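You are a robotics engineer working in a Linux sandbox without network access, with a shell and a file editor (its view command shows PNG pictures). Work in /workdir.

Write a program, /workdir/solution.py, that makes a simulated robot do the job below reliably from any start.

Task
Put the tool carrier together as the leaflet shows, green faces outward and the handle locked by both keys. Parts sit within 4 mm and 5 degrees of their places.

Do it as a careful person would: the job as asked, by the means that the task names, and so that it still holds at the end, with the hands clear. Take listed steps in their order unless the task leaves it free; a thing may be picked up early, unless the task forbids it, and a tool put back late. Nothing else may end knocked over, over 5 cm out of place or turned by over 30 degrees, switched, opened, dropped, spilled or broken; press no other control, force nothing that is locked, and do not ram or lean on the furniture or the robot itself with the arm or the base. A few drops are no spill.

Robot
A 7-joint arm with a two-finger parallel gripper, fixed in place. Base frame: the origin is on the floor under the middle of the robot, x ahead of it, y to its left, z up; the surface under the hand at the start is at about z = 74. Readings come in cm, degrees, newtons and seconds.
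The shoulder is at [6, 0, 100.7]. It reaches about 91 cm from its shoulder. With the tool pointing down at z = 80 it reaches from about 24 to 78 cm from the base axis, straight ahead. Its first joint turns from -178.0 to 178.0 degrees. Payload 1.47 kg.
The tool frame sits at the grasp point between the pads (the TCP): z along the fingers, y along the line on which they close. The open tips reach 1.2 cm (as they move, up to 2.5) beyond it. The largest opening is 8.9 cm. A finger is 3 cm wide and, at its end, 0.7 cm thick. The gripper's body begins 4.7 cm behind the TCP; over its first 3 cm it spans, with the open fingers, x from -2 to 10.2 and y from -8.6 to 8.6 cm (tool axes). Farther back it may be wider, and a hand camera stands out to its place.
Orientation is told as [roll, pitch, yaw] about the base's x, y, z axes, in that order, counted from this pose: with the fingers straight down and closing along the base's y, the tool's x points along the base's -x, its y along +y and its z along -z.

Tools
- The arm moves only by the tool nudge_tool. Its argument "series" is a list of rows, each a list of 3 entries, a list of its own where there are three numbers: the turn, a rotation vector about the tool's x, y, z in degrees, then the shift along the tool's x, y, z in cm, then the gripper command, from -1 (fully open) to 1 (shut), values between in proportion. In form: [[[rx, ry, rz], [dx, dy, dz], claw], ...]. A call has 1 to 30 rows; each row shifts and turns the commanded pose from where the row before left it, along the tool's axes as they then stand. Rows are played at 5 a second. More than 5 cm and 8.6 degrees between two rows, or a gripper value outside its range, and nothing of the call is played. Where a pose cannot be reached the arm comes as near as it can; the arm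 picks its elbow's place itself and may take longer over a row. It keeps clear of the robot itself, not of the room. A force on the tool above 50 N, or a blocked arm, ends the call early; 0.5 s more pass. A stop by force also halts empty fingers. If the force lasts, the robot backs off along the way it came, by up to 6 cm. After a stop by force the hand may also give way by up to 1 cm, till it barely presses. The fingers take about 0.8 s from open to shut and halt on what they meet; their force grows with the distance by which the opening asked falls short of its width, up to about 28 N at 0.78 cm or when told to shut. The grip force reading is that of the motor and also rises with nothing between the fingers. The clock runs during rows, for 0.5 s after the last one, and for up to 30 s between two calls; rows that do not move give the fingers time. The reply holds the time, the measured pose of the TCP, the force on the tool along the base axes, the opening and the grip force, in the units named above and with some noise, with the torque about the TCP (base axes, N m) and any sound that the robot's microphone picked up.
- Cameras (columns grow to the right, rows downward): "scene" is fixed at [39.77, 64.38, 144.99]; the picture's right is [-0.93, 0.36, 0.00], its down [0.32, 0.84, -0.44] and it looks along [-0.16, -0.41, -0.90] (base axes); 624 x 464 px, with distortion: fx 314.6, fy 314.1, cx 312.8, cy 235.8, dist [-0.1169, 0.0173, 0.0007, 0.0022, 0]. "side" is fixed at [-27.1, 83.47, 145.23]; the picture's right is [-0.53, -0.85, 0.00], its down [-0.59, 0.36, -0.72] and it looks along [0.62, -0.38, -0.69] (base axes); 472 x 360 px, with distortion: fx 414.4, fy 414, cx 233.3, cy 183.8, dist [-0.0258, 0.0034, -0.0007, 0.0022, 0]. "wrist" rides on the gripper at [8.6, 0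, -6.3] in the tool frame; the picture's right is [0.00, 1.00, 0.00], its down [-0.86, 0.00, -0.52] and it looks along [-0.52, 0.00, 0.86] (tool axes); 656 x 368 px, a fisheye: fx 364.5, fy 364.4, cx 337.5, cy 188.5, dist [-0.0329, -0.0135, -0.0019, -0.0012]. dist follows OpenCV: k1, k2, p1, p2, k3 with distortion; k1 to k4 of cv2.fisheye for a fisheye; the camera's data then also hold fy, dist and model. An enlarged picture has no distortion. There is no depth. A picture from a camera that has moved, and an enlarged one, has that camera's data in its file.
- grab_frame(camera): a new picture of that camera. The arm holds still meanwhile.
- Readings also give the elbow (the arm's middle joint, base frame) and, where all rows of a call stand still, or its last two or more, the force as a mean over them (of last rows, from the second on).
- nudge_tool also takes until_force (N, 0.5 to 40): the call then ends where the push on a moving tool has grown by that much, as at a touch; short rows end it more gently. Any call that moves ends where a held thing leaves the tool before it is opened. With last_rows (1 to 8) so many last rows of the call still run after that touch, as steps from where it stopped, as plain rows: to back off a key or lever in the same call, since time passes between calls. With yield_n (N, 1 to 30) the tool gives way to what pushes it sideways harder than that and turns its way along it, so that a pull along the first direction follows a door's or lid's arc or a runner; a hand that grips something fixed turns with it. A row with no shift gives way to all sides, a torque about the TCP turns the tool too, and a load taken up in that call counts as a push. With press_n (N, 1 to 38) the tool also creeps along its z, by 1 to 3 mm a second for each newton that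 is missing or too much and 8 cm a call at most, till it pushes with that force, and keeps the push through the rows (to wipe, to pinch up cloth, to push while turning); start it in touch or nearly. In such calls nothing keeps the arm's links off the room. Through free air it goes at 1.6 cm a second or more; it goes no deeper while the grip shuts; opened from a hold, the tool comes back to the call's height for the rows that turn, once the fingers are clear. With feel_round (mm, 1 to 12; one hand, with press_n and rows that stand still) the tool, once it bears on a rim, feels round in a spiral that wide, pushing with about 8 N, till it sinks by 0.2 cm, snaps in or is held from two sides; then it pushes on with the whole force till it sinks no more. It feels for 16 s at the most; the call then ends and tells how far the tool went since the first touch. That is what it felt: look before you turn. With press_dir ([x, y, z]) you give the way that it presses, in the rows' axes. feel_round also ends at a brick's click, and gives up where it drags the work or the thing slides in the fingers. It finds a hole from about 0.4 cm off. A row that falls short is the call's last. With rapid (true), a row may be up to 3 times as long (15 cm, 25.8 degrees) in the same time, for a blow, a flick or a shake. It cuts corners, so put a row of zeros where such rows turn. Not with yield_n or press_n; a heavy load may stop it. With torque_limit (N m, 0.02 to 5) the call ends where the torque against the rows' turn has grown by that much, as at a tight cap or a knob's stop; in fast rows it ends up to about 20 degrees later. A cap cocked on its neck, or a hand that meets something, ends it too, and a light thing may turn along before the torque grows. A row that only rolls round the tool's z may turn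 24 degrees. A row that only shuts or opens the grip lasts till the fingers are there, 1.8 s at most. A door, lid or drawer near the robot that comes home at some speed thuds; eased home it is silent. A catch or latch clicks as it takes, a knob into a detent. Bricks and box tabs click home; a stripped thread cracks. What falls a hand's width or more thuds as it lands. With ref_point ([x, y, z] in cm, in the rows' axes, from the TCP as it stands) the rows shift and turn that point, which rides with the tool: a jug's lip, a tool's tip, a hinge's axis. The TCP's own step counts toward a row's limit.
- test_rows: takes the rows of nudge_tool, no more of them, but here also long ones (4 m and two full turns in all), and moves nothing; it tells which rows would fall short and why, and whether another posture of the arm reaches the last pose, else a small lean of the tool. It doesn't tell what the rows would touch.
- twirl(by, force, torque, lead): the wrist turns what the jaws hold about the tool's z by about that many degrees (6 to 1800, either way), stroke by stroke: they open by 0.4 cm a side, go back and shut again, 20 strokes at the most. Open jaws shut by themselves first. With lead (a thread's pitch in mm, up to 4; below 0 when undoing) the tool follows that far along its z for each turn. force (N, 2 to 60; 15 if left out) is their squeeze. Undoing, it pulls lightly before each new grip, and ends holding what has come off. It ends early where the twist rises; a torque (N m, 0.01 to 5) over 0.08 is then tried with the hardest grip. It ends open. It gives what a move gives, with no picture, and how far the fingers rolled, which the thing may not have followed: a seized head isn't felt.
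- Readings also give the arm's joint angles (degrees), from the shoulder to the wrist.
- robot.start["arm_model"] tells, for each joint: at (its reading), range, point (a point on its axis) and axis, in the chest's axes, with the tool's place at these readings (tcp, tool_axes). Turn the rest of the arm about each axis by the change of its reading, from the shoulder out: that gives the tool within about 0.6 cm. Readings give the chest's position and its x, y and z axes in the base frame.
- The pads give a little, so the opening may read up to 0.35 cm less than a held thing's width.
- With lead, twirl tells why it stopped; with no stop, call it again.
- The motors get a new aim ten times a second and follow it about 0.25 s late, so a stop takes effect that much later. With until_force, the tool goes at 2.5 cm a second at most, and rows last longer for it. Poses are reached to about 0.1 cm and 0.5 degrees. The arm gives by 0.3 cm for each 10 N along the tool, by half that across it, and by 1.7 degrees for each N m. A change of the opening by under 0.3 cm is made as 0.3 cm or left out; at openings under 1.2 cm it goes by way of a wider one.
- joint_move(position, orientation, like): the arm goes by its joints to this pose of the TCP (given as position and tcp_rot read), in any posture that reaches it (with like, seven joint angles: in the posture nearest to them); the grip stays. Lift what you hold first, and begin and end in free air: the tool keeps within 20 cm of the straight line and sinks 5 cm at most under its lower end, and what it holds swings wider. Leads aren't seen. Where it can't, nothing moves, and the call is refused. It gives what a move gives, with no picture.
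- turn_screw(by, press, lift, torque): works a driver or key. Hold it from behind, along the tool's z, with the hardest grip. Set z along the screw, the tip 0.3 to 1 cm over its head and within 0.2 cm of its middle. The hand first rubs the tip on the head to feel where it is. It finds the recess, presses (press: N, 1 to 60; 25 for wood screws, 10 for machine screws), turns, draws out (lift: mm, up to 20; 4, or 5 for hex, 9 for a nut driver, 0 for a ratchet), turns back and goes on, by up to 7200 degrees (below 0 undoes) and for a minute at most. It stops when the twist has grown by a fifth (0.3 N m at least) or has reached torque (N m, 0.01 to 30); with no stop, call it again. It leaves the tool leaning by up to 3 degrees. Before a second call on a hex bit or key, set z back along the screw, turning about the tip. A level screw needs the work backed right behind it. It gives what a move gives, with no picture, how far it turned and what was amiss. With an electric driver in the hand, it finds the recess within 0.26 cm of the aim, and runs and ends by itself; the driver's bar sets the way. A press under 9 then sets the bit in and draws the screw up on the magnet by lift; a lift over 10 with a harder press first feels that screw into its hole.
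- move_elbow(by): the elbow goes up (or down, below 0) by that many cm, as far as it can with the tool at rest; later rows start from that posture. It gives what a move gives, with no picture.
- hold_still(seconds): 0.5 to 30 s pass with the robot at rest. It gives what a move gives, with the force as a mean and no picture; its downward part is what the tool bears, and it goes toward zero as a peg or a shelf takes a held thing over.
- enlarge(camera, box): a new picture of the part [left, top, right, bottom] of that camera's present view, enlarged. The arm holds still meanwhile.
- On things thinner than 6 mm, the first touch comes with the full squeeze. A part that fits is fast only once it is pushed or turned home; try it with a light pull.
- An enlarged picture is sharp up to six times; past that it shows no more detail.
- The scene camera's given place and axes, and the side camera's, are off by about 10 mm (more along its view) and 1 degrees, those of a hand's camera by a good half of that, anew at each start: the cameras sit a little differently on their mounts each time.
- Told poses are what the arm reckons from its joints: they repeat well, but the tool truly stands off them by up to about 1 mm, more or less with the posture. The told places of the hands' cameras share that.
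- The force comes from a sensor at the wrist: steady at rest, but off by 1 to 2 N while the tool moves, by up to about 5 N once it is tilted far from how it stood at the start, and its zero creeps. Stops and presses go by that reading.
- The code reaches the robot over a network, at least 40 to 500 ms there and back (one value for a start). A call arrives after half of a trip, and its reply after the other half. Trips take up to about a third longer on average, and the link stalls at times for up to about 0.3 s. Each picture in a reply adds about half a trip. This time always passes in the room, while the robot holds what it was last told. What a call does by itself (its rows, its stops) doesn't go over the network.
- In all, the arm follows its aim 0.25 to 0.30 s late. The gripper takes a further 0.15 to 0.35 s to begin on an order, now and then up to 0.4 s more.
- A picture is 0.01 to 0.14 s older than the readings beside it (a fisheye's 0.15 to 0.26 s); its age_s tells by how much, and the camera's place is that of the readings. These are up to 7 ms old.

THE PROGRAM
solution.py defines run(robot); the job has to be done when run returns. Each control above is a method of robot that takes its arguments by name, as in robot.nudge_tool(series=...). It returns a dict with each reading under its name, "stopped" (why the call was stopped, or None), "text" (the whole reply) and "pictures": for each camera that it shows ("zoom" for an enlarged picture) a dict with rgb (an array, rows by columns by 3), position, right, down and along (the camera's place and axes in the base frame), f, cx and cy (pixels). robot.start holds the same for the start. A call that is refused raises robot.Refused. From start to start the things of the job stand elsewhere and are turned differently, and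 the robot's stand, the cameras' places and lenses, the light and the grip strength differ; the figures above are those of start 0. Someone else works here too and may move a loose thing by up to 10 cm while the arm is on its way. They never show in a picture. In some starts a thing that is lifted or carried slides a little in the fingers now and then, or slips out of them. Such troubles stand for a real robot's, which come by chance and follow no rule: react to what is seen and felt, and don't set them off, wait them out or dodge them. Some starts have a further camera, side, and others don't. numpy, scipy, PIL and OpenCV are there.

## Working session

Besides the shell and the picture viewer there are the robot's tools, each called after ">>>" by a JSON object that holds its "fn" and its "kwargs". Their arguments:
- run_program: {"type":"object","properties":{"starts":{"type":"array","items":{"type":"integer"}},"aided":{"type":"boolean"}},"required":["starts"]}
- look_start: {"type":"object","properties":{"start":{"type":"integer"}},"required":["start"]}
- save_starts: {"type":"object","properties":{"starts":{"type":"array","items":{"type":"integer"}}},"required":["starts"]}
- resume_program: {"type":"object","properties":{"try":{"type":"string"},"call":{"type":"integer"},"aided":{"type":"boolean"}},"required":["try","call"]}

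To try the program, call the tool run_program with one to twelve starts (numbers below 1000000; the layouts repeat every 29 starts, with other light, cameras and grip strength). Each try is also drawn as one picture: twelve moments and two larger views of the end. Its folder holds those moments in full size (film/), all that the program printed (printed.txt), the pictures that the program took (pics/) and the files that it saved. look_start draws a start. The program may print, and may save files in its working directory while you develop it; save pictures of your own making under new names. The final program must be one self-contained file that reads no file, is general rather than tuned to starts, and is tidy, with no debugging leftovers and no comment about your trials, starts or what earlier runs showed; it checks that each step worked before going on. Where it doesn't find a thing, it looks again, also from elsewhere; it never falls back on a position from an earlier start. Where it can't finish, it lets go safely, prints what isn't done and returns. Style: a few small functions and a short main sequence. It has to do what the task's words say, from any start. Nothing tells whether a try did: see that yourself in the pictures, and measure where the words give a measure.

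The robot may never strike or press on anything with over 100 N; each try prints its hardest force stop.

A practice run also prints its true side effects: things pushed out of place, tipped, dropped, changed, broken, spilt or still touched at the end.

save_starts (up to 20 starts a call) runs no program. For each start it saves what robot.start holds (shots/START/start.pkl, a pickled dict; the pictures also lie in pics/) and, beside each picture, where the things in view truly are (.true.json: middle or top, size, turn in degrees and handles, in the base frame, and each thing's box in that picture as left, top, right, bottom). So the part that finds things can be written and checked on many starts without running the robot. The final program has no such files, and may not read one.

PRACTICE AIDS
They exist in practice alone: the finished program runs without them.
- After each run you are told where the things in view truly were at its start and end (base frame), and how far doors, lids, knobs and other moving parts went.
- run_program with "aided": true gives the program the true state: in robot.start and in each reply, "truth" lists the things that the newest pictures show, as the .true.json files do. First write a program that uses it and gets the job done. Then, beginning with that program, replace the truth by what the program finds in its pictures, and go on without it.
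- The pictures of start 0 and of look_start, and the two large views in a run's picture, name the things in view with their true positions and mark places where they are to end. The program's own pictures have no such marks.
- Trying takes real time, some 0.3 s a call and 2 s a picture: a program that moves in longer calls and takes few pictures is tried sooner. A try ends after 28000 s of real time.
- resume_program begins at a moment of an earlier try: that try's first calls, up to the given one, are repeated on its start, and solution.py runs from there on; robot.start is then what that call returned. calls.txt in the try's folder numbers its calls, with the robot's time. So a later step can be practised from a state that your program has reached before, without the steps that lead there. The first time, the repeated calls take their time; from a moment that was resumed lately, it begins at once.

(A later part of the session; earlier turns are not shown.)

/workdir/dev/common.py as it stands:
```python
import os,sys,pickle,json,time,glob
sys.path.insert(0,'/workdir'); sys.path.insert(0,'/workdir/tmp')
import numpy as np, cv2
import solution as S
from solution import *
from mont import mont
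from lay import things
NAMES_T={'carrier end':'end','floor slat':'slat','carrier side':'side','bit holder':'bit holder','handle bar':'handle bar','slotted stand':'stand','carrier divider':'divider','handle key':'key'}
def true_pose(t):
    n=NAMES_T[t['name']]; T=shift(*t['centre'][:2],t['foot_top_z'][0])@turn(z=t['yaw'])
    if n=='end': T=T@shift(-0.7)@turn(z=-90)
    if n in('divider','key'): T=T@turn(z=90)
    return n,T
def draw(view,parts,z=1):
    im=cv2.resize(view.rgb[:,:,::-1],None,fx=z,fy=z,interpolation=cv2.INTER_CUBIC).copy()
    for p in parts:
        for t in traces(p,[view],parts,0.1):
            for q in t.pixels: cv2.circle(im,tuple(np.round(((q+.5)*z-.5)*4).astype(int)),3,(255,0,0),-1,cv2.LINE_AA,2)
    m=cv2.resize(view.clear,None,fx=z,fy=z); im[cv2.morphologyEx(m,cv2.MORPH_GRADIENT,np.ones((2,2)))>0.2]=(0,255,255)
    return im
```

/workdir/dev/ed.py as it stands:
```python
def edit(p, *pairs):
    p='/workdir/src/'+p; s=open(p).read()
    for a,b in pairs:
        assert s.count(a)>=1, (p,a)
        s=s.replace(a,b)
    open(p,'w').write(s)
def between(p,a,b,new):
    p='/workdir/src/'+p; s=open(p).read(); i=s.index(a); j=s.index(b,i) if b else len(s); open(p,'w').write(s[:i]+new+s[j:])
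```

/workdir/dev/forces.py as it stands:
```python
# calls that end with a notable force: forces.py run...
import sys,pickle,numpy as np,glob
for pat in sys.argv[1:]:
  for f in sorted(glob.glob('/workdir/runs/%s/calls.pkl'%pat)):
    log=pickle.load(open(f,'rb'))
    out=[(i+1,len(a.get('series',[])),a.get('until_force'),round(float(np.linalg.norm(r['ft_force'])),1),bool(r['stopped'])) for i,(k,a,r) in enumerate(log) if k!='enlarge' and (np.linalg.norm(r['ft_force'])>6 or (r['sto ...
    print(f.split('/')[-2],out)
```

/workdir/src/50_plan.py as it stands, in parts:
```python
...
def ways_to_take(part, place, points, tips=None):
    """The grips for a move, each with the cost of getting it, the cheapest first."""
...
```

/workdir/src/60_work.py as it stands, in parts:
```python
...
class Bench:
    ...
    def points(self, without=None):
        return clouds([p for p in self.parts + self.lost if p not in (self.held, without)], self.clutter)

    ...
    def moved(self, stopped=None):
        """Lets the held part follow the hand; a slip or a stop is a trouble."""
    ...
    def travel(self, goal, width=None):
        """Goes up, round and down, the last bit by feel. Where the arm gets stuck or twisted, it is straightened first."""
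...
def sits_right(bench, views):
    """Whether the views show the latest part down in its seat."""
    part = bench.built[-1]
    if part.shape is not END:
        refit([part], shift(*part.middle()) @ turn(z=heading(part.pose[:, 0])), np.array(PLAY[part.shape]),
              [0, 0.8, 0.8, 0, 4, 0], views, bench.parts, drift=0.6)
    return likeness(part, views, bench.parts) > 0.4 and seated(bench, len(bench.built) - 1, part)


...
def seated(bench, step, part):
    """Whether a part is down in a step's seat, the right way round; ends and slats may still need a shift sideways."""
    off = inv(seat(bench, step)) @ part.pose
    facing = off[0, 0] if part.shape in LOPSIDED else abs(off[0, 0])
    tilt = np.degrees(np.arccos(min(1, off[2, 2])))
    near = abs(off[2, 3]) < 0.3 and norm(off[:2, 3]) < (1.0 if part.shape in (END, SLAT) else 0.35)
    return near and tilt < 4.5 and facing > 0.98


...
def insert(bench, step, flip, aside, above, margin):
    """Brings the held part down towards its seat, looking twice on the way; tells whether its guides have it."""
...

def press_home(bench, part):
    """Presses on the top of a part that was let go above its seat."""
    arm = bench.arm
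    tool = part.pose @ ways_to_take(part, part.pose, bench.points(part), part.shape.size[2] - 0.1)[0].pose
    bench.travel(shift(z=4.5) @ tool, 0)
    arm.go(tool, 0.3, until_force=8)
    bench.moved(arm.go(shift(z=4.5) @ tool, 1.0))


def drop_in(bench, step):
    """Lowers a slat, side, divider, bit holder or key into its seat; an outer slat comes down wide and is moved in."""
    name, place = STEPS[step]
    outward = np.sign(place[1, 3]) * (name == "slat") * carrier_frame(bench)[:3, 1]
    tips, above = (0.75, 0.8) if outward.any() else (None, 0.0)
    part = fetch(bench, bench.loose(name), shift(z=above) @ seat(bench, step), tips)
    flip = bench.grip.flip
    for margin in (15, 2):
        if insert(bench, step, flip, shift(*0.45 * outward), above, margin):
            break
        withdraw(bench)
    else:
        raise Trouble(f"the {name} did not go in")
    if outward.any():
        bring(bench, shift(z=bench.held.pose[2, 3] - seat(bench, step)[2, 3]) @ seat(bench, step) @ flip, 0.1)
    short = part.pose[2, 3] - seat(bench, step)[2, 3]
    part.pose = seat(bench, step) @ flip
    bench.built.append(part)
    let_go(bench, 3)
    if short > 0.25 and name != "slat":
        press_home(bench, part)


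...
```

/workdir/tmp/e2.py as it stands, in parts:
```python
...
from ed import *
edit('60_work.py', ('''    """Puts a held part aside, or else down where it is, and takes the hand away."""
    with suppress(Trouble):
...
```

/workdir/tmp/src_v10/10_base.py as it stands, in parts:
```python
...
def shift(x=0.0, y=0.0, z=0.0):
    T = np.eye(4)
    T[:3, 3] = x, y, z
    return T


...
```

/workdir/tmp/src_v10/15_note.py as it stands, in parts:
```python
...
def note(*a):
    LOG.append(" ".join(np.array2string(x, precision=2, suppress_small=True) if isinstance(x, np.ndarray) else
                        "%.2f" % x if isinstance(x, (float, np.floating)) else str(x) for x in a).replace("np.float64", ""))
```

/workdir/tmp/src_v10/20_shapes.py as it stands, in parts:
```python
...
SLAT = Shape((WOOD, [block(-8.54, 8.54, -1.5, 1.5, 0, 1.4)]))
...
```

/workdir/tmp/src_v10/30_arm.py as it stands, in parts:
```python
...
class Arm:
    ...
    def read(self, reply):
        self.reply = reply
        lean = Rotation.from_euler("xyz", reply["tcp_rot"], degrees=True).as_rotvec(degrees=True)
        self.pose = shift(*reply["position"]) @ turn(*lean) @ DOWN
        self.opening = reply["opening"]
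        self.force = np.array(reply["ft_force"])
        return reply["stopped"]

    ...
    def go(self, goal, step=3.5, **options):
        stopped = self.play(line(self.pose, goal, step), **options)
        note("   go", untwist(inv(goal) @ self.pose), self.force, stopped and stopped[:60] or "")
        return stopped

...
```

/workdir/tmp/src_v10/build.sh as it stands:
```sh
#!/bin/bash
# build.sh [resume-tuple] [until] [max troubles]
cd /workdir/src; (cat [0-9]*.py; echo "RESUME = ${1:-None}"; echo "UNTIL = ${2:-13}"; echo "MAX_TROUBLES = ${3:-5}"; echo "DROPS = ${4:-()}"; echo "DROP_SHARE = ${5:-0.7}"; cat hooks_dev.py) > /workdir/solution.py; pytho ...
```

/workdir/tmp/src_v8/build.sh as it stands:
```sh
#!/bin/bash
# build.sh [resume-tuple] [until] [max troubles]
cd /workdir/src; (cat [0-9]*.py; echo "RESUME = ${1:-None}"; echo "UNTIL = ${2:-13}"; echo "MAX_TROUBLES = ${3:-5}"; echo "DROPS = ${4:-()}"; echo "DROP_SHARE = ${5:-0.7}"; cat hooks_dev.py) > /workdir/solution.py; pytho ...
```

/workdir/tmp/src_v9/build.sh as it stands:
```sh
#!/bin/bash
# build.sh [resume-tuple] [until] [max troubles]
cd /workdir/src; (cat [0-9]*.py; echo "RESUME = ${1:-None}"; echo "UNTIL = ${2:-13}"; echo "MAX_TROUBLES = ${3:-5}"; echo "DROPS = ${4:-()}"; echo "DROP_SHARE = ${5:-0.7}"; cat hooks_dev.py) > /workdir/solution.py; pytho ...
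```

```bash
cd /workdir; grep -c BUG runs/057_*/log.txt; python3 dev/forces.py '057_*'; awk '/== state 9 /{f=1} /== state 11 /{f=0} f' runs/057_start61/log.txt | grep -v -E "   go|confirm|elbow|also (end|slat|side)|slide|  bar |refit end" | cut -c1-200; grep -E "bit holder" runs/057_start61/log.txt | tail -4
```

```text
runs/057_start58/log.txt:0
runs/057_start59/log.txt:0
runs/057_start60/log.txt:0
runs/057_start61/log.txt:0
runs/057_start62/log.txt:0
057_start58 []
057_start59 [(64, 30, None, 0.7, True), (116, 30, None, 1.0, True), (225, 5, None, 1.2, True), (493, 26, None, 0.7, True), (703, 26, None, 1.2, True)]
057_start60 [(154, 30, None, 0.4, True), (531, 21, None, 0.6, True)]
057_start61 [(323, 28, None, 1.2, True)]
057_start62 [(130, 5, None, 0.3, True), (268, 25, 9, 1.8, True), (299, 24, None, 0.5, True)]
== state 9 call 451 time 1054.80 cpu 82
pick bit holder 0.01 [-0.94  0.    3.  ] [-0.  0.  1.] 4.40 0 [-0.42 52.08 77.04 37.57  6.1  -7.92]
  sight bit holder [-0.04 -0.12  0.01 -0.    0.   -0.07]
  there bit holder 0.87 #59
  there bit holder 0.88 #60
  grip 2.39 2.40 [-0.1  0.2 -0.6]
   refit bit holder 4 8 8.39 13.00 [ 0.02 -0.   -0.06  0.    1.21 -0.  ] 
  measure 0.76 [-0.02  0.06 -0.    0.    0.03 -0.01] carrier [-0.04 -0.1  -0.01  0.   -0.   -0.01] #61
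  lower [-0.1  -0.02 -0.04 -0.1  -0.02  0.25] [ 0.   0.9 -0.8]
   refit bit holder 5.00 9.00 5.00 9.00 [ 0.01 -0.   -0.02 -0.    1.08 -0.  ] 
  measure 0.76 [-0.01  0.06  0.    0.    0.03 -0.01] carrier [-0.    0.02  0.01  0.   -0.01 -0.02] #62
   STOP 468 stopped in row 14: the force on the tool changed by as much as was asked; the commanded po
  lower [ 0.03  0.03  0.66 -0.1  -0.02  0.27] [0.3 0.4 0.1]
  wriggle [-0.01 -0.02  0.54 -0.2  -0.32  0.15] [1.2 0.4 3.3]
   STOP 470 stopped in row 7: the force on the tool changed by as much as was asked; the commanded pos
  lower [-0.01 -0.04  0.28 -0.2  -0.62  0.25] [0.  0.6 0. ]
   also divider 0.78 moved [-0.03  0.09 -0.    0.01  0.    0.2 ] off [-0.03 -0.05  0.03 -0.12  0.    1.31]
   also divider 0.68 moved [-0.1   0.03 -0.   -0.07 -0.    0.27] off [ 0.21 -0.03  0.01  0.16  0.01  1.38]
  inspect bit holder 0.64 moved [ 0.01  0.07 -0.   -0.01 -0.    0.73] off [-0.01  0.1   0.   -0.01 -0.    2.17] #63
   refit bit holder 10.36 25.80 19.00 25.20 [ 0.01 -0.05  0.42  0.02 -2.55 -0.2 ] 
== state 10 call 478 time 1116.30 cpu 85
pick handle bar 0.45 [-4.33  0.    3.18] [-0. -0.  1.] 3.80 0 [ 43.19  51.45  77.26 -38.88 -25.1  -31.12]
  unwind [-58.6, -33.8, 108.2, 141.4, -10.7, 1.7, 66.3] ((0.05089804081962642), (0.24204103146435652))
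  sight handle bar [-0.05 -0.06  0.    0.   -0.   -0.  ]
  there handle bar 0.86 #64
  there handle bar 0.87 #65
  grip 1.79 1.80 [-1.6  0.3 -1.8]
  measure 0.69 [ 0.   -0.07  0.    0.    0.02  0.05] carrier [ 0.11 -0.02 -0.    0.    0.   -0.07] #66
   STOP 494 stopped in row 20: the force on the tool changed by as much as was asked; the commanded po
  measure 0.66 [ 0.   -0.07  0.    0.    0.03  0.04] carrier [-0.05  0.03 -0.    0.   -0.   -0.12] #67
  wobble 0.92 [-1.5  1.3  0.1] False
  measure 0.64 [ 0.   -0.05  0.    0.    0.01  0.02] carrier [ 0.   -0.03 -0.01  0.    0.   -0.29] #68
  measure 0.67 [ 0.   -0.05  0.    0.    0.01  0.02] carrier [-0.01 -0.04 -0.02 -0.    0.02  0.32] #69
  measure 0.68 [-0.   -0.04  0.    0.    0.02  0.03] carrier [-0.01 -0.    0.    0.    0.01 -0.03] #70
  sight handle bar [-0.07 -0.04  0.   -0.    0.   -0.16]
  there handle bar 0.79 #71
  there handle bar 0.75 #72
  grip 1.79 1.80 [-1.6  1.2  0.6]
  measure 0.76 [-0.02 -0.07  0.01  0.01  0.03  0.05] carrier [-0.01  0.03 -0.01  0.    0.   -0.17] #73
  measure 0.64 [-0.   -0.06  0.01  0.01  0.02  0.02] carrier [-0.01 -0.04 -0.   -0.01  0.01  0.15] #74
  measure 0.67 [ 0.01 -0.05  0.01  0.01  0.03  0.04] carrier [ 0.02  0.01 -0.   -0.01  0.02  0.05] #75
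  measure 0.70 [ 0.02 -0.05  0.01  0.01  0.05  0.03] carrier [-0.02 -0.    0.01 -0.01  0.   -0.02] #76
  measure 0.72 [ 0.01 -0.06  0.01  0.01 -0.    0.05] carrier [ 0.04 -0.01  0.01  0.    0.01  0.  ] #77
   also divider 0.73 moved [-0.04 -0.12  0.01  0.05 -0.01 -0.22] off [-0.04 -0.03  0.02 -0.1   0.04  1.05]
   also divider 0.67 moved [-0.05 -0.15  0.01 -0.07 -0.01 -0.08] off [0.2  0.02 0.   0.29 0.05 1.25]
   also bit holder 0.58 moved [-0.12  0.05  0.01 -0.   -0.01 -0.63] off [-0.04  0.09 -0.   -0.03  0.05  1.65]
  inspect handle bar 0.88 moved [ 0.14 -0.07  0.01 -0.1   0.01  0.2 ] off [-0.04  0.02 -0.04  0.1  -0.01  0.16] #78
   refit handle bar 6.40 10.40 4 8 [-0.   -0.   -0.01 -0.01 -0.16  0.02] 
   refit bit holder 10.36 25.80 19.00 25.20 [ 0.01 -0.05  0.42  0.02 -2.55 -0.2 ] 
   also bit holder 0.58 moved [-0.12  0.05  0.01 -0.   -0.01 -0.63] off [-0.04  0.09 -0.   -0.03  0.05  1.65]
   also bit holder 0.63 moved [-0.01  0.09 -0.01  0.01  0.    0.04] off [-0.02  0.08 -0.   -0.01  0.05  1.69]
   also bit holder 0.60 moved [ 0.01  0.04 -0.    0.02 -0.01  0.35] off [-0.05  0.09  0.    0.02  0.04  1.74]
```

```bash
cd /workdir; awk '/== state 4 /{f=1} /== state 6 /{f=0} f' runs/057_start60/log.txt | grep -v -E "   go|confirm|elbow|also (end|side)|slide|  bar |refit end" | cut -c1-200
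```

```text
== state 4 call 145 time 348.60 cpu 20
pick slat 0.62 [4.18 0.   3.49] [0. 0. 1.] 5.00 0 [-27.17  36.74  77.49 -96.53  10.93  -1.25]
  sight slat [ 0.17  0.08 -0.   -0.    0.   -0.16]
  there slat 0.85 #22
  there slat 0.86 #23
  grip 3.00 3.00 [0.1 0.  0.6]
   STOP 154 stopped in row 7: the held thing left the tool; the commanded pose is now the measured one
   SOUND 154 st position: [0.01, -0.0, 100.69]
chest axes: [[1.0, 0.0, 0.0], [0.0, 1.0, 0.0], [0.0, 0.0, 1.0]]
heard: thud
stopped in row 7: the held thing left the tool; the commanded pose is now the measured one
TROUBLE 4 the slat slipped out of the fingers
== state T1 call 154 time 373.50 cpu 20
tour 2 call 197
carrier [(0.86), (0.88), (0.84), (0.8)]
detect slat [(0.84)]
mount [-0.16  0.25  0.25 -0.81 -0.38  0.2 ] 14 missing []
   also slat 0.79 moved [-0.02  0.02  0.01  0.    0.    0.01] off [-0.12  0.1  -0.    0.   -0.    0.17]
  inspect slat 0.79 moved [-0.07 -0.03  0.01 -0.   -0.   -0.04] off [ 0.11 -0.01  0.    0.   -0.    0.41] #24
   refit slat 25.80 49.80 45.80 49.80 [ 0.06  0.12  0.43  0.   -0.19 -0.13] TAKEN
   also slat 0.84 moved [ 0.   -0.03 -0.01 -0.   -0.   -0.03] off [-0.12  0.11 -0.    0.    0.    0.12]
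  inspect slat 0.85 moved [-0.05 -0.02 -0.01  0.    0.   -0.32] off [ 0.09 -0.04 -0.    0.    0.03  0.17] #25
   refit slat 53.94 90.00 73.96 96.00 [ 0.07  0.02  0.62  0.    1.44 -0.33] TAKEN
TROUBLE 3 the slat does not sit in its place
== state T2 call 208 time 504.50 cpu 29
  unwind [-35.2, -25.2, 108.0, 90.2, 34.5, 52.9, -20.2] ((0.2330896168176883), (0.33247797260206635))
tour 3 call 253
carrier [(0.84), (0.87), (0.84)]
mount [-0.21  0.27  0.21 -0.79 -0.33  0.2 ] 14 missing []
  inspect slat 0.80 moved [ 0.01 -0.02  0.    0.    0.   -0.08] off [-0.11  0.1  -0.01  0.    0.    0.35] #26
   refit slat 29.00 41.00 28.00 41.00 [ 0.03  0.14  0.96 -0.    0.09  0.01] 
== state 3 call 258 time 623.00 cpu 34
pick slat 1.54 [-4.18  0.    3.49] [-0.03  0.    1.  ] 5.00 0 [-23.72  54.27  79.39 112.35 -11.54  -4.74]
  sight slat [ 0.39  0.1   0.   -0.   -0.    0.03]
  there slat 0.75 #27
  there slat 0.14 #28
TROUBLE 3 the slat is not where it was
== state T3 call 263 time 637.60 cpu 34
tour 4 call 305
carrier [(0.84), (0.85), (0.79)]
detect slat [(0.08), (0.09), (0.2), (0.06), (0.05), (0.12), (0.13), (0.35), (0.53), (0.04), (0.47)]
hunt [('slat', (0.91))]
mount [-0.19  0.25  0.22 -0.81 -0.36  0.19] 14 missing []
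   also slat 0.83 moved [-0.06  0.01  0.01  0.   -0.    0.  ] off [-0.09  0.11 -0.01  0.   -0.    0.2 ]
  inspect slat 0.86 moved [-0.02 -0.01  0.01 -0.    0.   -0.05] off [ 0.07  0.   -0.11  1.01  0.66  0.31] #29
   refit slat 38.95 45.00 43.75 62.00 [ 0.05  0.01  0.91 -0.    1.01  0.05] 
== state 4 call 322 time 798.80 cpu 60
pick slat 0.61 [4.18 0.   3.49] [-0.  0.  1.] 5.00 0 [-26.91  36.23  77.47 -93.75  10.97  -0.72]
  sight slat [ 0.06  0.04 -0.   -0.    0.    0.19]
  there slat 0.85 #30
  there slat 0.86 #31
  grip 3.00 3.00 [-0.1  0.   0.8]
  measure 0.52 [ 0.01 -0.03 -0.   -0.   -0.01  0.04] carrier [-0.01 -0.06 -0.   -0.   -0.    0.08] #32
  lower [ 0.01  0.03  0.04  0.19  0.09 -0.07] [ 0.   0.1 -0.1]
  measure 0.80 [ 0.04 -0.02  0.01 -0.   -0.02  0.03] carrier [-0.01 -0.04  0.01 -0.    0.   -0.12] #33
  lower [-0.   -0.    0.04  0.19  0.08  0.05] [-0.2 -0.1 -0.2]
   also slat 0.79 moved [-0.02 -0.13  0.   -0.    0.   -0.08] off [-0.09  0.13 -0.01  0.    0.    0.09]
   also slat 0.86 moved [ 0.02  0.09 -0.    0.   -0.   -0.07] off [ 0.07 -0.02 -0.11  1.01  0.66  0.19]
  inspect slat 0.78 moved [ 0.15 -0.14  0.   -0.    0.   -0.03] off [-0.17  0.03  0.    0.   -0.   -0.06] #34
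   refit slat 13.00 17.00 8.24 23.40 [ 0.01  0.14  0.51  0.    1.07 -0.08] 
== state 5 call 348 time 866.10 cpu 61
true_end [-0.05 -0.43  0.   -0.13  0.01  0.03]
  grip 1.40 1.40 [-0.2  0.1  0.3]
   also slat 0.81 moved [-0.14 -0.01  0.01 -0.    0.01  0.14] off [ 0.09  0.13 -0.01  0.01 -0.01  0.08]
   also slat 0.84 moved [ 0.16  0.02  0.01  0.   -0.01  0.18] off [ 0.1  -0.01 -0.11  1.01  0.65  0.22]
  inspect slat 0.74 moved [ 0.12 -0.02  0.01 -0.    0.01  0.1 ] off [-0.17  0.05  0.    0.01 -0.01 -0.12] #35
true_end [ 0.08 -0.03 -0.01 -0.08 -0.    0.04]
push_slat 4.57
   also slat 0.81 moved [-0.01 -0.02  0.01 -0.01  0.    0.14] off [ 0.12  0.13 -0.01  0.01 -0.01  0.23]
   also slat 0.76 moved [-0.01  0.27  0.01  0.01 -0.    0.26] off [ 0.12  0.25 -0.11  1.02  0.65  0.49]
  inspect slat 0.69 moved [ 0.03 -0.17  0.01 -0.01  0.    0.3 ] off [-0.17  0.21  0.    0.01 -0.02  0.19] #36
push_slat 4.35
pick side 0.08 [0.   0.   5.68] [-0.  0.  1.] 3.20 0 [ 44.27  56.29  79.64 -28.43  -0.03  -0.01]
  sight side [ 0.07  0.06  0.    0.   -0.   -0.01]
  there side 0.90 #37
  there side 0.92 #38
  grip 1.20 1.20 [-0.4  0.4  0.5]
   refit side 13.20 17.20 16.80 20.80 [ 0.19  0.   -0.17  0.    2.42  0.04] 
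  measure 0.82 [ 0.    0.11  0.01 -0.02  0.04 -0.05] carrier [ 0.11  0.05 -0.    0.    0.   -0.08] #39
  lower [-0.04  0.04 -0.03 -0.12  0.36 -0.13] [-0.1  0.3 -0.3]
   refit side 17.00 21.00 18.20 22.20 [ 0.31 -0.   -0.13  0.    2.12  0.03] 
  measure 0.82 [ 0.    0.12  0.   -0.02  0.04 -0.06] carrier [ 0.03  0.05 -0.01 -0.    0.   -0.12] #40
  lower [ 0.04 -0.05  0.02  0.08 -0.05 -0.12] [0.  0.4 0.5]
   also slat 0.80 moved [ 0.1   0.06 -0.01 -0.   -0.   -0.14] off [ 0.15  0.13 -0.01  0.01 -0.01  0.22]
   also slat 0.72 moved [-0.12 -0.06 -0.01  0.   -0.   -0.02] off [ 0.13  0.24 -0.11  1.02  0.65  0.6 ]
   also slat 0.80 moved [ 0.14  0.02 -0.01 -0.   -0.   -0.14] off [-0.19  0.24  0.    0.01 -0.01  0.18]
  inspect side 0.88 moved [-0.13 -0.07 -0.    0.    0.   -0.17] off [-0.01 -0.01  0.    0.    0.   -0.05] #41
   refit side 5.00 9.00 4 8 [-0.    0.    0.02  0.01 -0.19  0.01] 
```

```bash
cd /workdir/dev; python3 snap.py 057_start60 24 -24 25 -25 26 29; cat > shorts.py <<'E'
import glob,re,collections
D=collections.defaultdict(list)
for f in sorted(glob.glob('../runs/05[1-9]*/log.txt')+glob.glob('../runs/06*/log.txt')):
    last=None
    for l in open(f):
        m=re.match(r'  lower \[([^\]]*)\]',l)
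        if m: last=float(m.group(1).split()[2])
        m=re.match(r'  inspect (\D+) ',l)
        if m and last is not None: D[m.group(1)].append(last); last=None
        if l.startswith('TROUBLE'): last=None
for k,v in D.items(): print(k,len(v),sorted(v)[:3],sorted(v)[len(v)//2],sorted(v)[-14:])
E
python3 shorts.py
```

```text
end 70 [0.0, 0.02, 0.03] 0.09 [0.12, 0.13, 0.13, 0.13, 0.13, 0.13, 0.14, 0.15, 0.17, 0.17, 0.17, 0.44, 0.49, 0.5]
slat 106 [-0.1, -0.08, -0.08] 0.02 [0.09, 0.09, 0.09, 0.1, 0.1, 0.1, 0.1, 0.11, 0.11, 0.2, 0.39, 0.53, 0.63, 0.71]
side 68 [-0.01, -0.01, -0.0] 0.06 [0.09, 0.1, 0.1, 0.11, 0.11, 0.12, 0.12, 0.12, 0.14, 0.15, 0.17, 0.3, 0.34, 0.48]
divider 69 [0.02, 0.03, 0.03] 0.07 [0.11, 0.12, 0.14, 0.14, 0.14, 0.15, 0.16, 0.17, 0.18, 0.19, 0.24, 0.29, 0.5, 0.86]
bit holder 36 [-0.01, -0.01, 0.02] 0.07 [0.08, 0.08, 0.08, 0.1, 0.1, 0.1, 0.1, 0.11, 0.16, 0.23, 0.26, 0.28, 0.45, 0.54]
key 68 [0.03, 0.03, 0.04] 0.09 [0.13, 0.13, 0.13, 0.13, 0.15, 0.15, 0.16, 0.16, 0.18, 0.19, 0.21, 0.23, 0.23, 0.3]
handle bar 1 [0.17] 0.17 [0.17]
```

View /workdir/tmp/m.png

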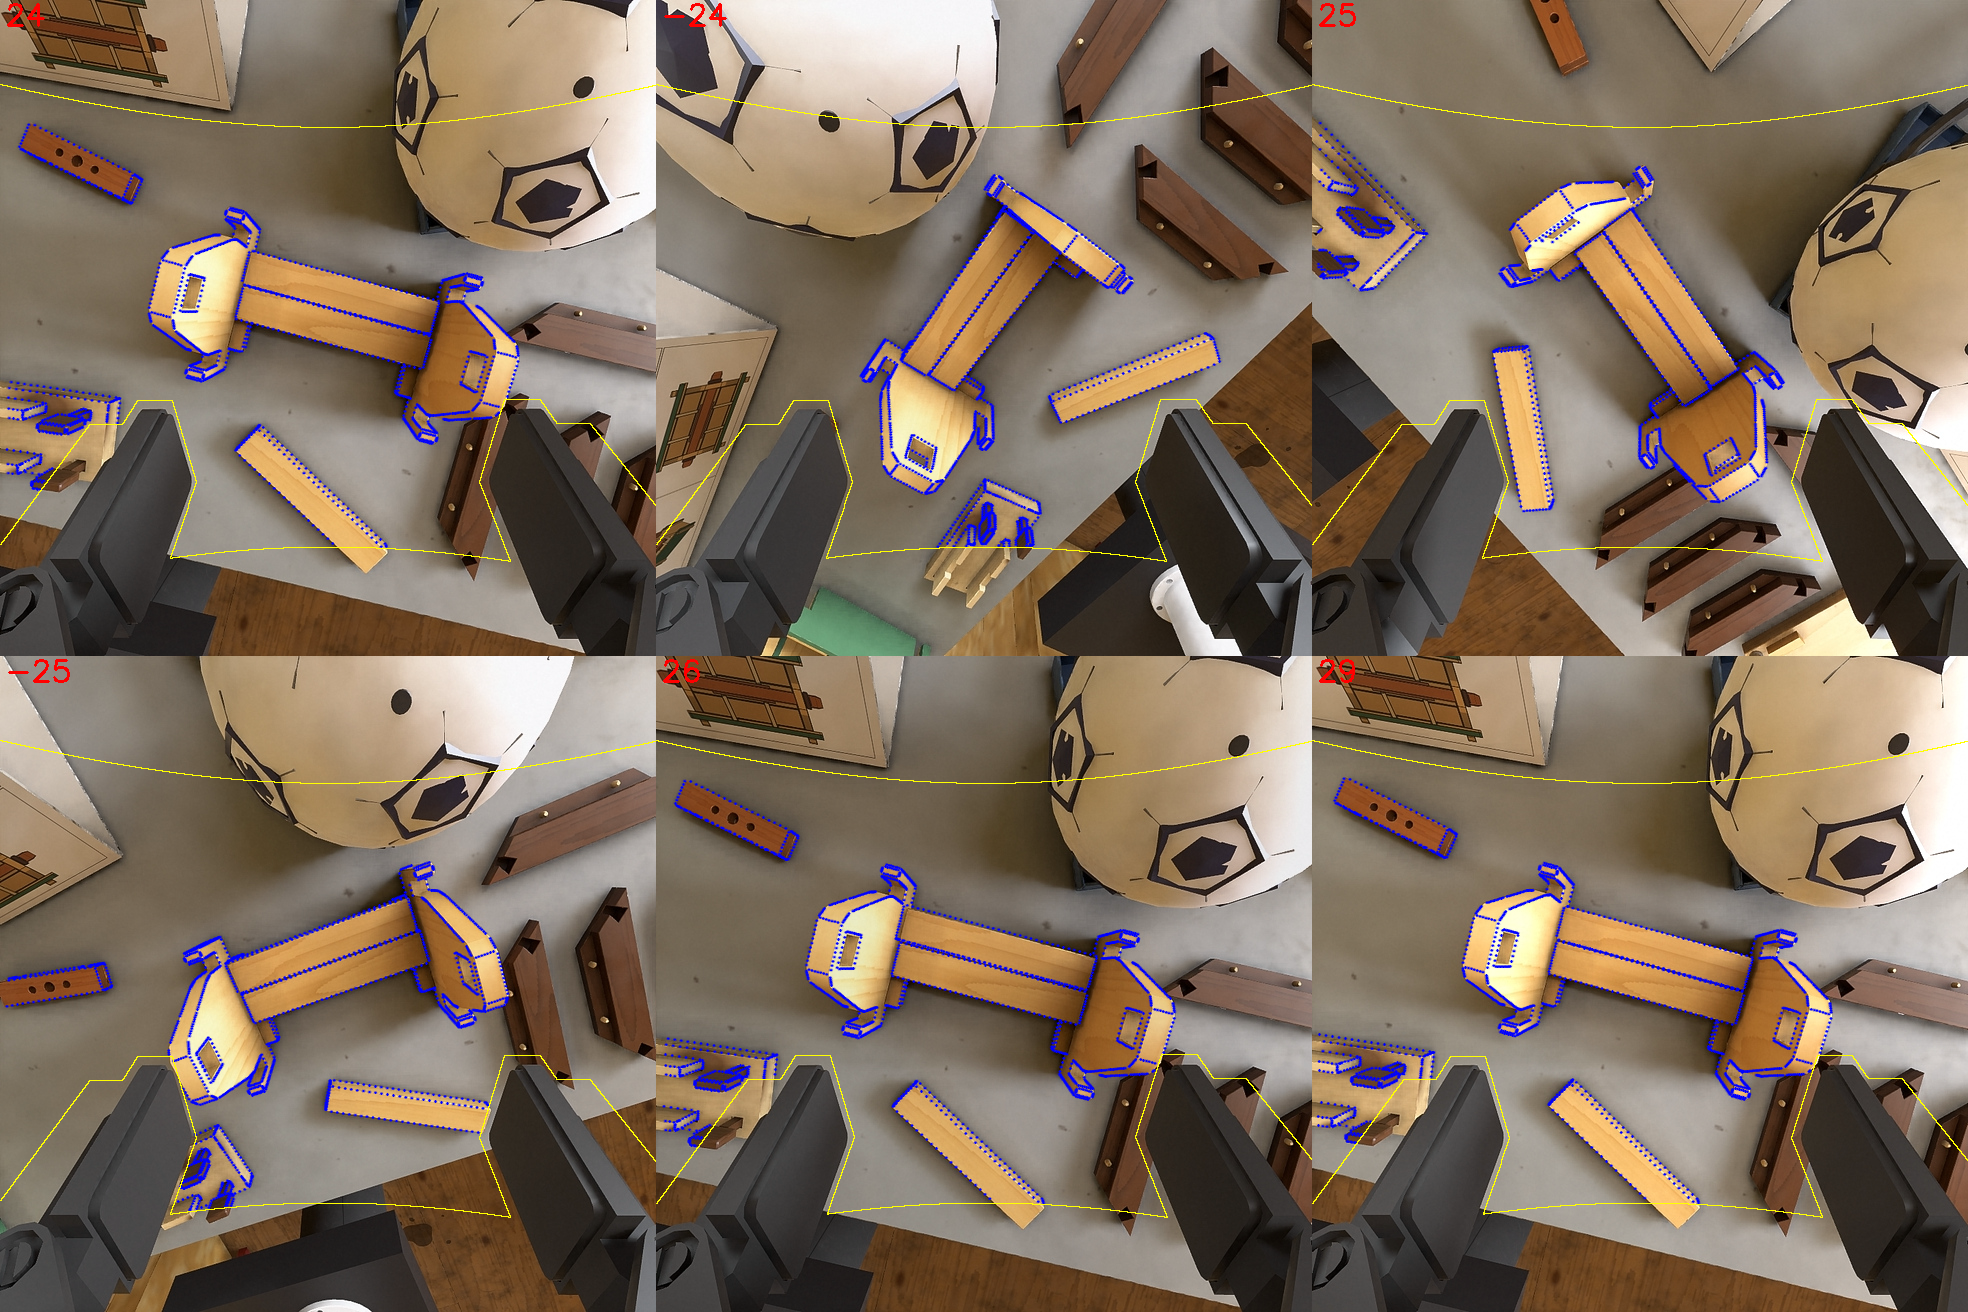

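```bash
cd /workdir/dev; cat > insp.py <<'E'
import glob,re,collections,numpy as np
D=collections.defaultdict(list)
for f in sorted(glob.glob('../runs/05[1-9]*/log.txt')+glob.glob('../runs/06*/log.txt')):
    L=open(f).read().split('\n')
    for a,b in zip(L,L[1:]):
        m=re.match(r'  inspect (\D+) ([\d.]+) ',a); n=re.match(r'   refit (\D+) ([\d.]+) ([\d.]+) ([\d.]+) ([\d.]+) \[([^\]]*)\] ?(\w*)',b)
        if m and n and m.group(1)==n.group(1):
            near,A,far,B=map(float,n.group(2,3,4,5)); v=np.array(n.group(6).split(),float)
            D[m.group(1)].append((float(m.group(2)),round((far/B-near/A)*min(A,B),1),v[2],v[4],f[8:20]))
for k,v in D.items():
    print(k,len(v),'likeness',np.percentile([r[0] for r in v],[0,5,25,50,100]))
    for r in sorted([r for r in v if abs(r[2])>0.2 or abs(r[3])>2],key=lambda r:-r[1])[:7]: print('    ',*r)
E
python3 insp.py; grep -n -A7 "STOP" ../runs/05[1-7]*/log.txt | grep -B7 -A3 "xxxx" | head
```

```text
slat 122 likeness [0.62   0.71   0.7425 0.77   0.86  ]
     0.79 20.0 0.43 -0.19 057_start60/
     0.85 15.4 0.62 1.44 057_start60/
     0.68 10.6 0.8 -0.52 054_start40/
     0.63 10.5 0.47 0.68 057_start58/
     0.72 7.9 0.51 -3.72 054_start42/
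     0.8 7.0 0.39 -0.65 057_start61/
     0.75 5.8 0.91 -1.01 057_start58/
side 70 likeness [0.77  0.79  0.83  0.865 0.92 ]
     0.92 -0.9 -0.24 -0.12 055_start48/
divider 72 likeness [0.48  0.701 0.75  0.78  0.84 ]
     0.73 2.4 0.21 0.97 053_start36/
     0.71 -0.1 0.21 -2.14 051_start31/
     0.58 -0.2 0.28 0.79 057_start61/
     0.69 -1.1 -0.34 3.41 052_start47/
     0.76 -1.1 0.25 1.91 053_start30/
bit holder 38 likeness [0.64 0.71 0.76 0.79 0.86]
     0.64 8.9 0.42 -2.55 057_start61/
     0.74 1.3 0.04 -2.39 055_start48/
     0.79 0.0 0.09 -2.16 053_start30/
     0.78 -0.4 -0.0 2.02 055_start45/
     0.75 -1.0 0.1 -2.72 052_start33/
     0.76 -3.7 0.02 2.12 056_start56/
handle bar 35 likeness [0.81 0.82 0.85 0.87 0.91]
key 69 likeness [0.58 0.64 0.68 0.71 0.79]
     0.58 3.2 -0.34 -1.36 057_start61/
     0.7 -0.2 -0.42 1.16 055_start43/
     0.64 -1.5 -0.22 -0.54 055_start44/
     0.66 -3.4 -0.42 -0.5 057_start60/
     0.68 -3.6 -0.33 0.06 055_start46/
     0.7 -3.9 -0.3 -1.16 054_start40/
     0.69 -4.2 -0.38 -0.54 051_start31/
```

```bash
cd /workdir; cat > tmp/e3.py <<'E'
import sys; sys.path.insert(0,'/workdir/dev')
from ed import *
between('60_work.py','def press_home','def drop_in','''def press_home(bench, part):
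    """Presses on the top of a part that was let go above its seat, and feels how high it still is."""
    arm = bench.arm
    tool = part.pose @ ways_to_take(part, part.pose, bench.points(part), part.shape.size[2])[0].pose
    bench.travel(shift(z=4.5) @ tool, 0)
    arm.go(shift(z=-0.5) @ tool, 0.3, until_force=12)
    note("  pressed", part.name, (arm.pose - tool)[2, 3], arm.force)
    part.pose = shift(z=max(0, (arm.pose - tool)[2, 3])) @ part.pose
    bench.moved(arm.go(shift(z=4.5) @ tool, 1.0))


''')
edit('60_work.py', ('if short > 0.25 and name != "slat":','if short > 0.09 and name != "slat":'),
 ('abs(off[2, 3]) < 0.3 and','abs(off[2, 3]) < 0.25 and'),
 ('''              [0, 0.8, 0.8, 0, 4, 0], views, bench.parts, drift=0.6)''','''              [0, 0.8, 0.8, 0, 4, 0], views, bench.parts, drift=0.6, margin=30 if part.shape is SLAT else 7)'''))
E
python3 tmp/e3.py; bash src/build.sh None 13 12; grep -n "short = part.pose" -B3 -A8 src/60_work.py
```

```text
572-        raise Trouble(f"the {name} did not go in")
573-    if outward.any():
574-        bring(bench, shift(z=bench.held.pose[2, 3] - seat(bench, step)[2, 3]) @ seat(bench, step) @ flip, 0.1)
575:    short = part.pose[2, 3] - seat(bench, step)[2, 3]
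576-    part.pose = seat(bench, step) @ flip
577-    bench.built.append(part)
578-    let_go(bench, 3)
579-    if short > 0.09 and name != "slat":
580-        press_home(bench, part)
581-
582-
583-# Offsets of the bar's tip, sideways and upwards, that are tried in turn where it catches.
```

```bash
cd /workdir; sed -i 's/if short > 0.09 and name/if short > -9 and name/' solution.py; grep -n "if short > " solution.py
```

```text
1947:    if short > -9 and name != "slat":
1980:    if short > MOUTHS[0] - 0.45:
1987:    if short > MOUTHS[1] and max(norm(goal - bar.point(*spot)) / 0.15, gap(home, bar.pose)[1] / 0.45) > 1:
2017:        free = arm.force if short > MOUTHS[0] else free
```

>>> {"fn": "run_program", "kwargs": {"starts": [63,64,65,66,67]}}

```text
start 63: the program ran to its end; ended at 5411 s after 2675 calls; force stops 0; side effects: none; picture: runs/058_start63/film.png
truly, at the start (base frame, cm): carrier end middle [30.6, 50.0, 81.5], turned -40.0 degrees; carrier end middle [56.9, 29.3, 81.5], turned -135.0 degrees; floor slat middle [54.2, 40.4, 74.7], turned -33.0 degrees; floor slat middle [39.3, 21.6, 74.7], turned 71.0 degrees; floor slat middle [52.7, 7.7, 74.7], turned -139.0 degrees; carrier side middle [24.9, 58.0, 77.2], turned 22.0 degrees; carrier divider middle [23.5, 31.7, 76.4], turned 52.0 degrees; handle key middle [30.4, 26.3, 77.3], turned 52.0 degrees; carrier side middle [10.7, 55.3, 77.2], turned -132.0 degrees; carrier divider middle [26.4, 35.5, 76.4], turned 52.0 degrees; handle key middle [33.4, 30.1, 77.3], turned 52.0 degrees; bit holder middle [42.0, 37.2, 74.8], turned -64.0 degrees; handle bar middle [15.2, 66.7, 75.1], turned 49.0 degrees; walnut rail middle [61.0, 5.1, 74.9], turned 44.0 degrees
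truly, at the end (base frame, cm): carrier end middle [55.6, 33.7, 81.5], turned -43.0 degrees; carrier end middle [68.1, 21.9, 81.5], turned 137.0 degrees; floor slat middle [59.9, 25.7, 75.9], turned -43.0 degrees; floor slat middle [61.9, 27.8, 75.9], turned -43.0 degrees; floor slat middle [64.0, 30.0, 75.9], turned -43.0 degrees; carrier side middle [65.4, 31.6, 77.2], turned 137.0 degrees; carrier divider middle [59.4, 30.1, 78.5], turned 137.0 degrees; handle key middle [35.6, 40.2, 75.2], turned 14.0 degrees; carrier side middle [58.2, 24.0, 77.2], turned -43.0 degrees; carrier divider middle [64.3, 25.5, 78.5], turned 137.0 degrees; handle key middle [69.6, 20.6, 87.5], turned -43.0 degrees; bit holder middle [61.8, 27.8, 80.0], turned -43.0 degrees; handle bar middle [61.9, 27.7, 86.8], turned -43.0 degrees; slotted stand middle [26.9, 32.2, 74.9], turned -37.0 degrees; carrier leaflet middle [55.9, 64.0, 87.3], turned -36.0 degrees
Step 1: the slat slipped out of the fingers.
Step 3: the slat did not go in.
Step 12: the key slipped out of the fingers.
Step 13: the key cannot be got at.
Step 13: the key cannot be got at.
Step 13: the key cannot be got at.
Step 13: the key cannot be got at.
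Step 13: the key cannot be got at.
Step 13: the key cannot be got at.
Step 13: the key cannot be got at.
Step 13: the key cannot be got at.
Step 13: the key cannot be got at.

start 64: the program ran to its end; ended at 1013 s after 436 calls; force stops 0; side effects: none; picture: runs/058_start64/film.png
truly, at the start (base frame, cm): carrier end middle [54.9, 24.6, 81.5], turned -120.0 degrees; carrier end middle [56.5, -11.9, 81.5], turned -178.0 degrees; floor slat middle [59.7, 10.0, 74.7], turned -34.0 degrees; floor slat middle [42.2, -16.1, 74.7], turned -178.0 degrees; floor slat middle [39.1, -28.6, 74.7], turned -3.0 degrees; carrier side middle [55.5, 32.5, 77.2], turned -6.0 degrees; carrier divider middle [37.3, 17.6, 76.4], turned -7.0 degrees; handle key middle [36.3, 8.9, 77.3], turned -7.0 degrees; carrier side middle [43.1, 39.8, 77.2], turned -172.0 degrees; carrier divider middle [42.1, 17.1, 76.4], turned -7.0 degrees; handle key middle [41.0, 8.3, 77.3], turned -7.0 degrees; bit holder middle [39.3, -6.3, 74.8], turned 174.0 degrees; handle bar middle [53.1, 47.1, 75.1], turned -6.0 degrees; slotted stand middle [39.4, 15.0, 74.9], turned -97.0 degrees
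truly, at the end (base frame, cm): carrier end middle [58.8, 15.7, 81.5], turned -102.0 degrees; carrier end middle [55.2, -1.2, 81.5], turned 78.0 degrees; floor slat middle [60.0, 6.6, 75.9], turned 78.0 degrees; floor slat middle [57.0, 7.2, 75.9], turned -102.0 degrees; floor slat middle [54.1, 7.8, 75.9], turned -102.0 degrees; carrier side middle [51.9, 8.3, 77.2], turned -102.0 degrees; carrier divider middle [56.3, 3.9, 78.5], turned -102.0 degrees; handle key middle [54.9, -3.0, 87.5], turned -102.0 degrees; carrier side middle [62.1, 6.2, 77.2], turned 78.0 degrees; carrier divider middle [57.7, 10.6, 78.5], turned 78.0 degrees; handle key middle [59.1, 17.5, 87.5], turned 78.0 degrees; bit holder middle [57.0, 7.3, 80.0], turned -101.0 degrees; handle bar middle [57.0, 7.3, 86.8], turned 78.0 degrees; slotted stand middle [39.5, 14.9, 74.9], turned -97.0 degrees; carrier leaflet middle [83.7, 17.4, 87.3], turned -86.0 degrees; soccer ball middle [75.9, -28.1, 84.2], turned -65.0 degrees
truly, parts that move: third grey pliers jaw turns from 0 (shut) to 28 (open) degrees: 13.1 at the start, 13.1 to 13.1 on the way, 13.1 at the end
The tool carrier is together and its handle is locked.

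start 65: the program ran to its end; ended at 1132 s after 509 calls; force stops 0; side effects: none; picture: runs/058_start65/film.png
truly, at the start (base frame, cm): carrier end middle [38.1, 54.9, 81.5], turned -28.0 degrees; carrier end middle [59.5, 35.2, 81.5], turned -142.0 degrees; floor slat middle [43.6, 27.1, 74.7], turned 40.0 degrees; floor slat middle [52.4, 24.6, 74.7], turned 40.0 degrees; floor slat middle [56.6, 13.5, 74.7], turned 36.0 degrees; carrier side middle [18.7, 59.4, 77.2], turned 49.0 degrees; carrier divider middle [19.6, 45.6, 76.4], turned 31.0 degrees; handle key middle [24.2, 38.1, 77.3], turned 31.0 degrees; carrier side middle [13.2, 62.6, 77.2], turned -130.0 degrees; carrier divider middle [23.7, 48.1, 76.4], turned 31.0 degrees; handle key middle [28.3, 40.5, 77.3], turned 31.0 degrees; bit holder middle [42.1, 43.8, 74.8], turned 133.0 degrees; handle bar middle [7.0, 66.3, 75.1], turned -137.0 degrees; walnut rail middle [64.5, 8.6, 74.9], turned 44.0 degrees; slotted stand middle [22.9, 44.8, 74.9], turned -59.0 degrees; walnut rail middle [70.2, 3.0, 74.9], turned 46.0 degrees
truly, at the end (base frame, cm): carrier end middle [49.2, 21.0, 81.5], turned 136.0 degrees; carrier end middle [36.8, 33.0, 81.5], turned -44.0 degrees; floor slat middle [43.1, 27.1, 75.9], turned -44.0 degrees; floor slat middle [41.0, 24.9, 75.9], turned 136.0 degrees; floor slat middle [45.2, 29.2, 75.9], turned -44.0 degrees; carrier side middle [46.6, 30.8, 77.2], turned 136.0 degrees; carrier divider middle [45.4, 24.7, 78.5], turned 136.0 degrees; handle key middle [50.4, 19.7, 87.5], turned 136.0 degrees; carrier side middle [39.4, 23.2, 77.2], turned -44.0 degrees; carrier divider middle [40.6, 29.4, 78.5], turned 136.0 degrees;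 handle key middle [35.5, 34.2, 87.5], turned -44.0 degrees; bit holder middle [43.0, 27.1, 80.0], turned -44.0 degrees; handle bar middle [43.0, 27.0, 86.8], turned 136.0 degrees; slotted stand middle [22.9, 44.8, 74.9], turned -59.0 degrees; walnut rail middle [64.5, 8.6, 74.9], turned 44.0 degrees; walnut rail middle [70.2, 3.0, 74.9], turned 46.0 degrees
truly, parts that move: third grey pliers jaw turns from 0 (shut) to 28 (open) degrees: 13.1 at the start, 13.1 to 13.1 on the way, 13.1 at the end
Step 11: the handle bar is not where it was.
The tool carrier is together and its handle is locked.

start 66: the program ran to its end; ended at 1261 s after 493 calls; force stops 0; side effects: none; picture: runs/058_start66/film.png
truly, at the start (base frame, cm): carrier end middle [31.3, 64.5, 81.5], turned -76.0 degrees; carrier end middle [59.7, 35.5, 81.5], turned -102.0 degrees; floor slat middle [40.4, 44.9, 74.7], turned 114.0 degrees; floor slat middle [45.7, 28.3, 74.7], turned -114.0 degrees; floor slat middle [49.8, 17.0, 74.7], turned 42.0 degrees; carrier side middle [21.7, 67.5, 77.2], turned 44.0 degrees; carrier divider middle [21.6, 41.5, 76.4], turned 52.0 degrees; handle key middle [28.5, 36.0, 77.3], turned 52.0 degrees; carrier side middle [14.8, 70.4, 77.2], turned -123.0 degrees; carrier divider middle [24.5, 45.2, 76.4], turned 52.0 degrees; handle key middle [31.5, 39.8, 77.3], turned 52.0 degrees; bit holder middle [49.7, 49.8, 74.8], turned -37.0 degrees; handle bar middle [10.0, 76.6, 75.1], turned 41.0 degrees; slotted stand middle [24.9, 41.9, 74.9], turned -38.0 degrees
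truly, at the end (base frame, cm): carrier end middle [40.0, 25.0, 81.5], turned -45.0 degrees; carrier end middle [52.2, 12.8, 81.5], turned 135.0 degrees; floor slat middle [48.2, 21.1, 75.9], turned -45.0 degrees; floor slat middle [46.1, 19.0, 75.9], turned -45.0 degrees; floor slat middle [44.0, 16.9, 75.9], turned 135.0 degrees; carrier side middle [49.8, 22.6, 77.2], turned 135.0 degrees; carrier divider middle [43.7, 21.3, 78.5], turned 135.0 degrees; handle key middle [53.5, 11.5, 87.5], turned 135.0 degrees; carrier side middle [42.4, 15.2, 77.2], turned -45.0 degrees; carrier divider middle [48.5, 16.5, 78.5], turned -45.0 degrees; handle key middle [38.7, 26.3, 87.5], turned -45.0 degrees; bit holder middle [46.2, 18.9, 80.0], turned -45.0 degrees; handle bar middle [46.1, 18.9, 86.8], turned -45.0 degrees; walnut rail middle [61.0, 12.1, 74.9], turned 44.0 degrees; walnut rail middle [66.6, 6.5, 74.9], turned 46.0 degrees; slotted stand middle [24.9, 41.9, 74.9], turned -38.0 degrees
truly, parts that move: third grey pliers jaw turns from 0 (shut) to 28 (open) degrees: 13.1 at the start, 13.1 to 13.1 on the way, 13.1 at the end
The tool carrier is together and its handle is locked.

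start 67: the program ran to its end; ended at 1017 s after 434 calls; force stops 0; side effects: none; picture: runs/058_start67/film.png
truly, at the start (base frame, cm): carrier end middle [29.1, 58.2, 81.5], turned -24.0 degrees; carrier end middle [61.9, 29.8, 81.5], turned -119.0 degrees; floor slat middle [37.8, 47.4, 74.7], turned 36.0 degrees; floor slat middle [44.3, 23.3, 74.7], turned 3.0 degrees; floor slat middle [55.5, 13.8, 74.7], turned 80.0 degrees; carrier side middle [18.7, 59.3, 77.2], turned 38.0 degrees; carrier divider middle [19.5, 40.5, 76.4], turned 51.0 degrees; handle key middle [26.3, 34.9, 77.3], turned 51.0 degrees; carrier side middle [19.6, 70.5, 77.2], turned -125.0 degrees; carrier divider middle [22.5, 44.2, 76.4], turned 51.0 degrees; handle key middle [29.3, 38.6, 77.3], turned 51.0 degrees; bit holder middle [40.1, 36.7, 74.8], turned -163.0 degrees; handle bar middle [6.9, 66.9, 75.1], turned 42.0 degrees; slotted stand middle [22.9, 40.8, 74.9], turned -39.0 degrees
truly, at the end (base frame, cm): carrier end middle [54.5, 37.8, 81.5], turned -40.0 degrees; carrier end middle [67.7, 26.6, 81.5], turned 140.0 degrees; floor slat middle [61.1, 32.3, 75.9], turned -40.0 degrees; floor slat middle [63.1, 34.6, 75.9], turned -40.0 degrees; floor slat middle [59.2, 30.0, 75.9], turned -40.0 degrees; carrier side middle [57.7, 28.2, 77.2], turned -40.0 degrees; carrier divider middle [63.7, 30.0, 78.5], turned 140.0 degrees; handle key middle [69.1, 25.5, 87.5], turned -40.0 degrees; carrier side middle [64.4, 36.2, 77.2], turned 140.0 degrees; carrier divider middle [58.5, 34.4, 78.5], turned 140.0 degrees; handle key middle [53.0, 39.0, 87.5], turned -40.0 degrees; bit holder middle [61.1, 32.2, 80.0], turned -40.0 degrees;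 handle bar middle [61.0, 32.3, 86.8], turned -40.0 degrees; soccer ball middle [82.2, 42.9, 84.2], turned -60.0 degrees; walnut rail middle [64.5, 8.6, 74.9], turned 44.0 degrees; walnut rail middle [81.4, 14.3, 74.9], turned -44.0 degrees
The tool carrier is together and its handle is locked.
```

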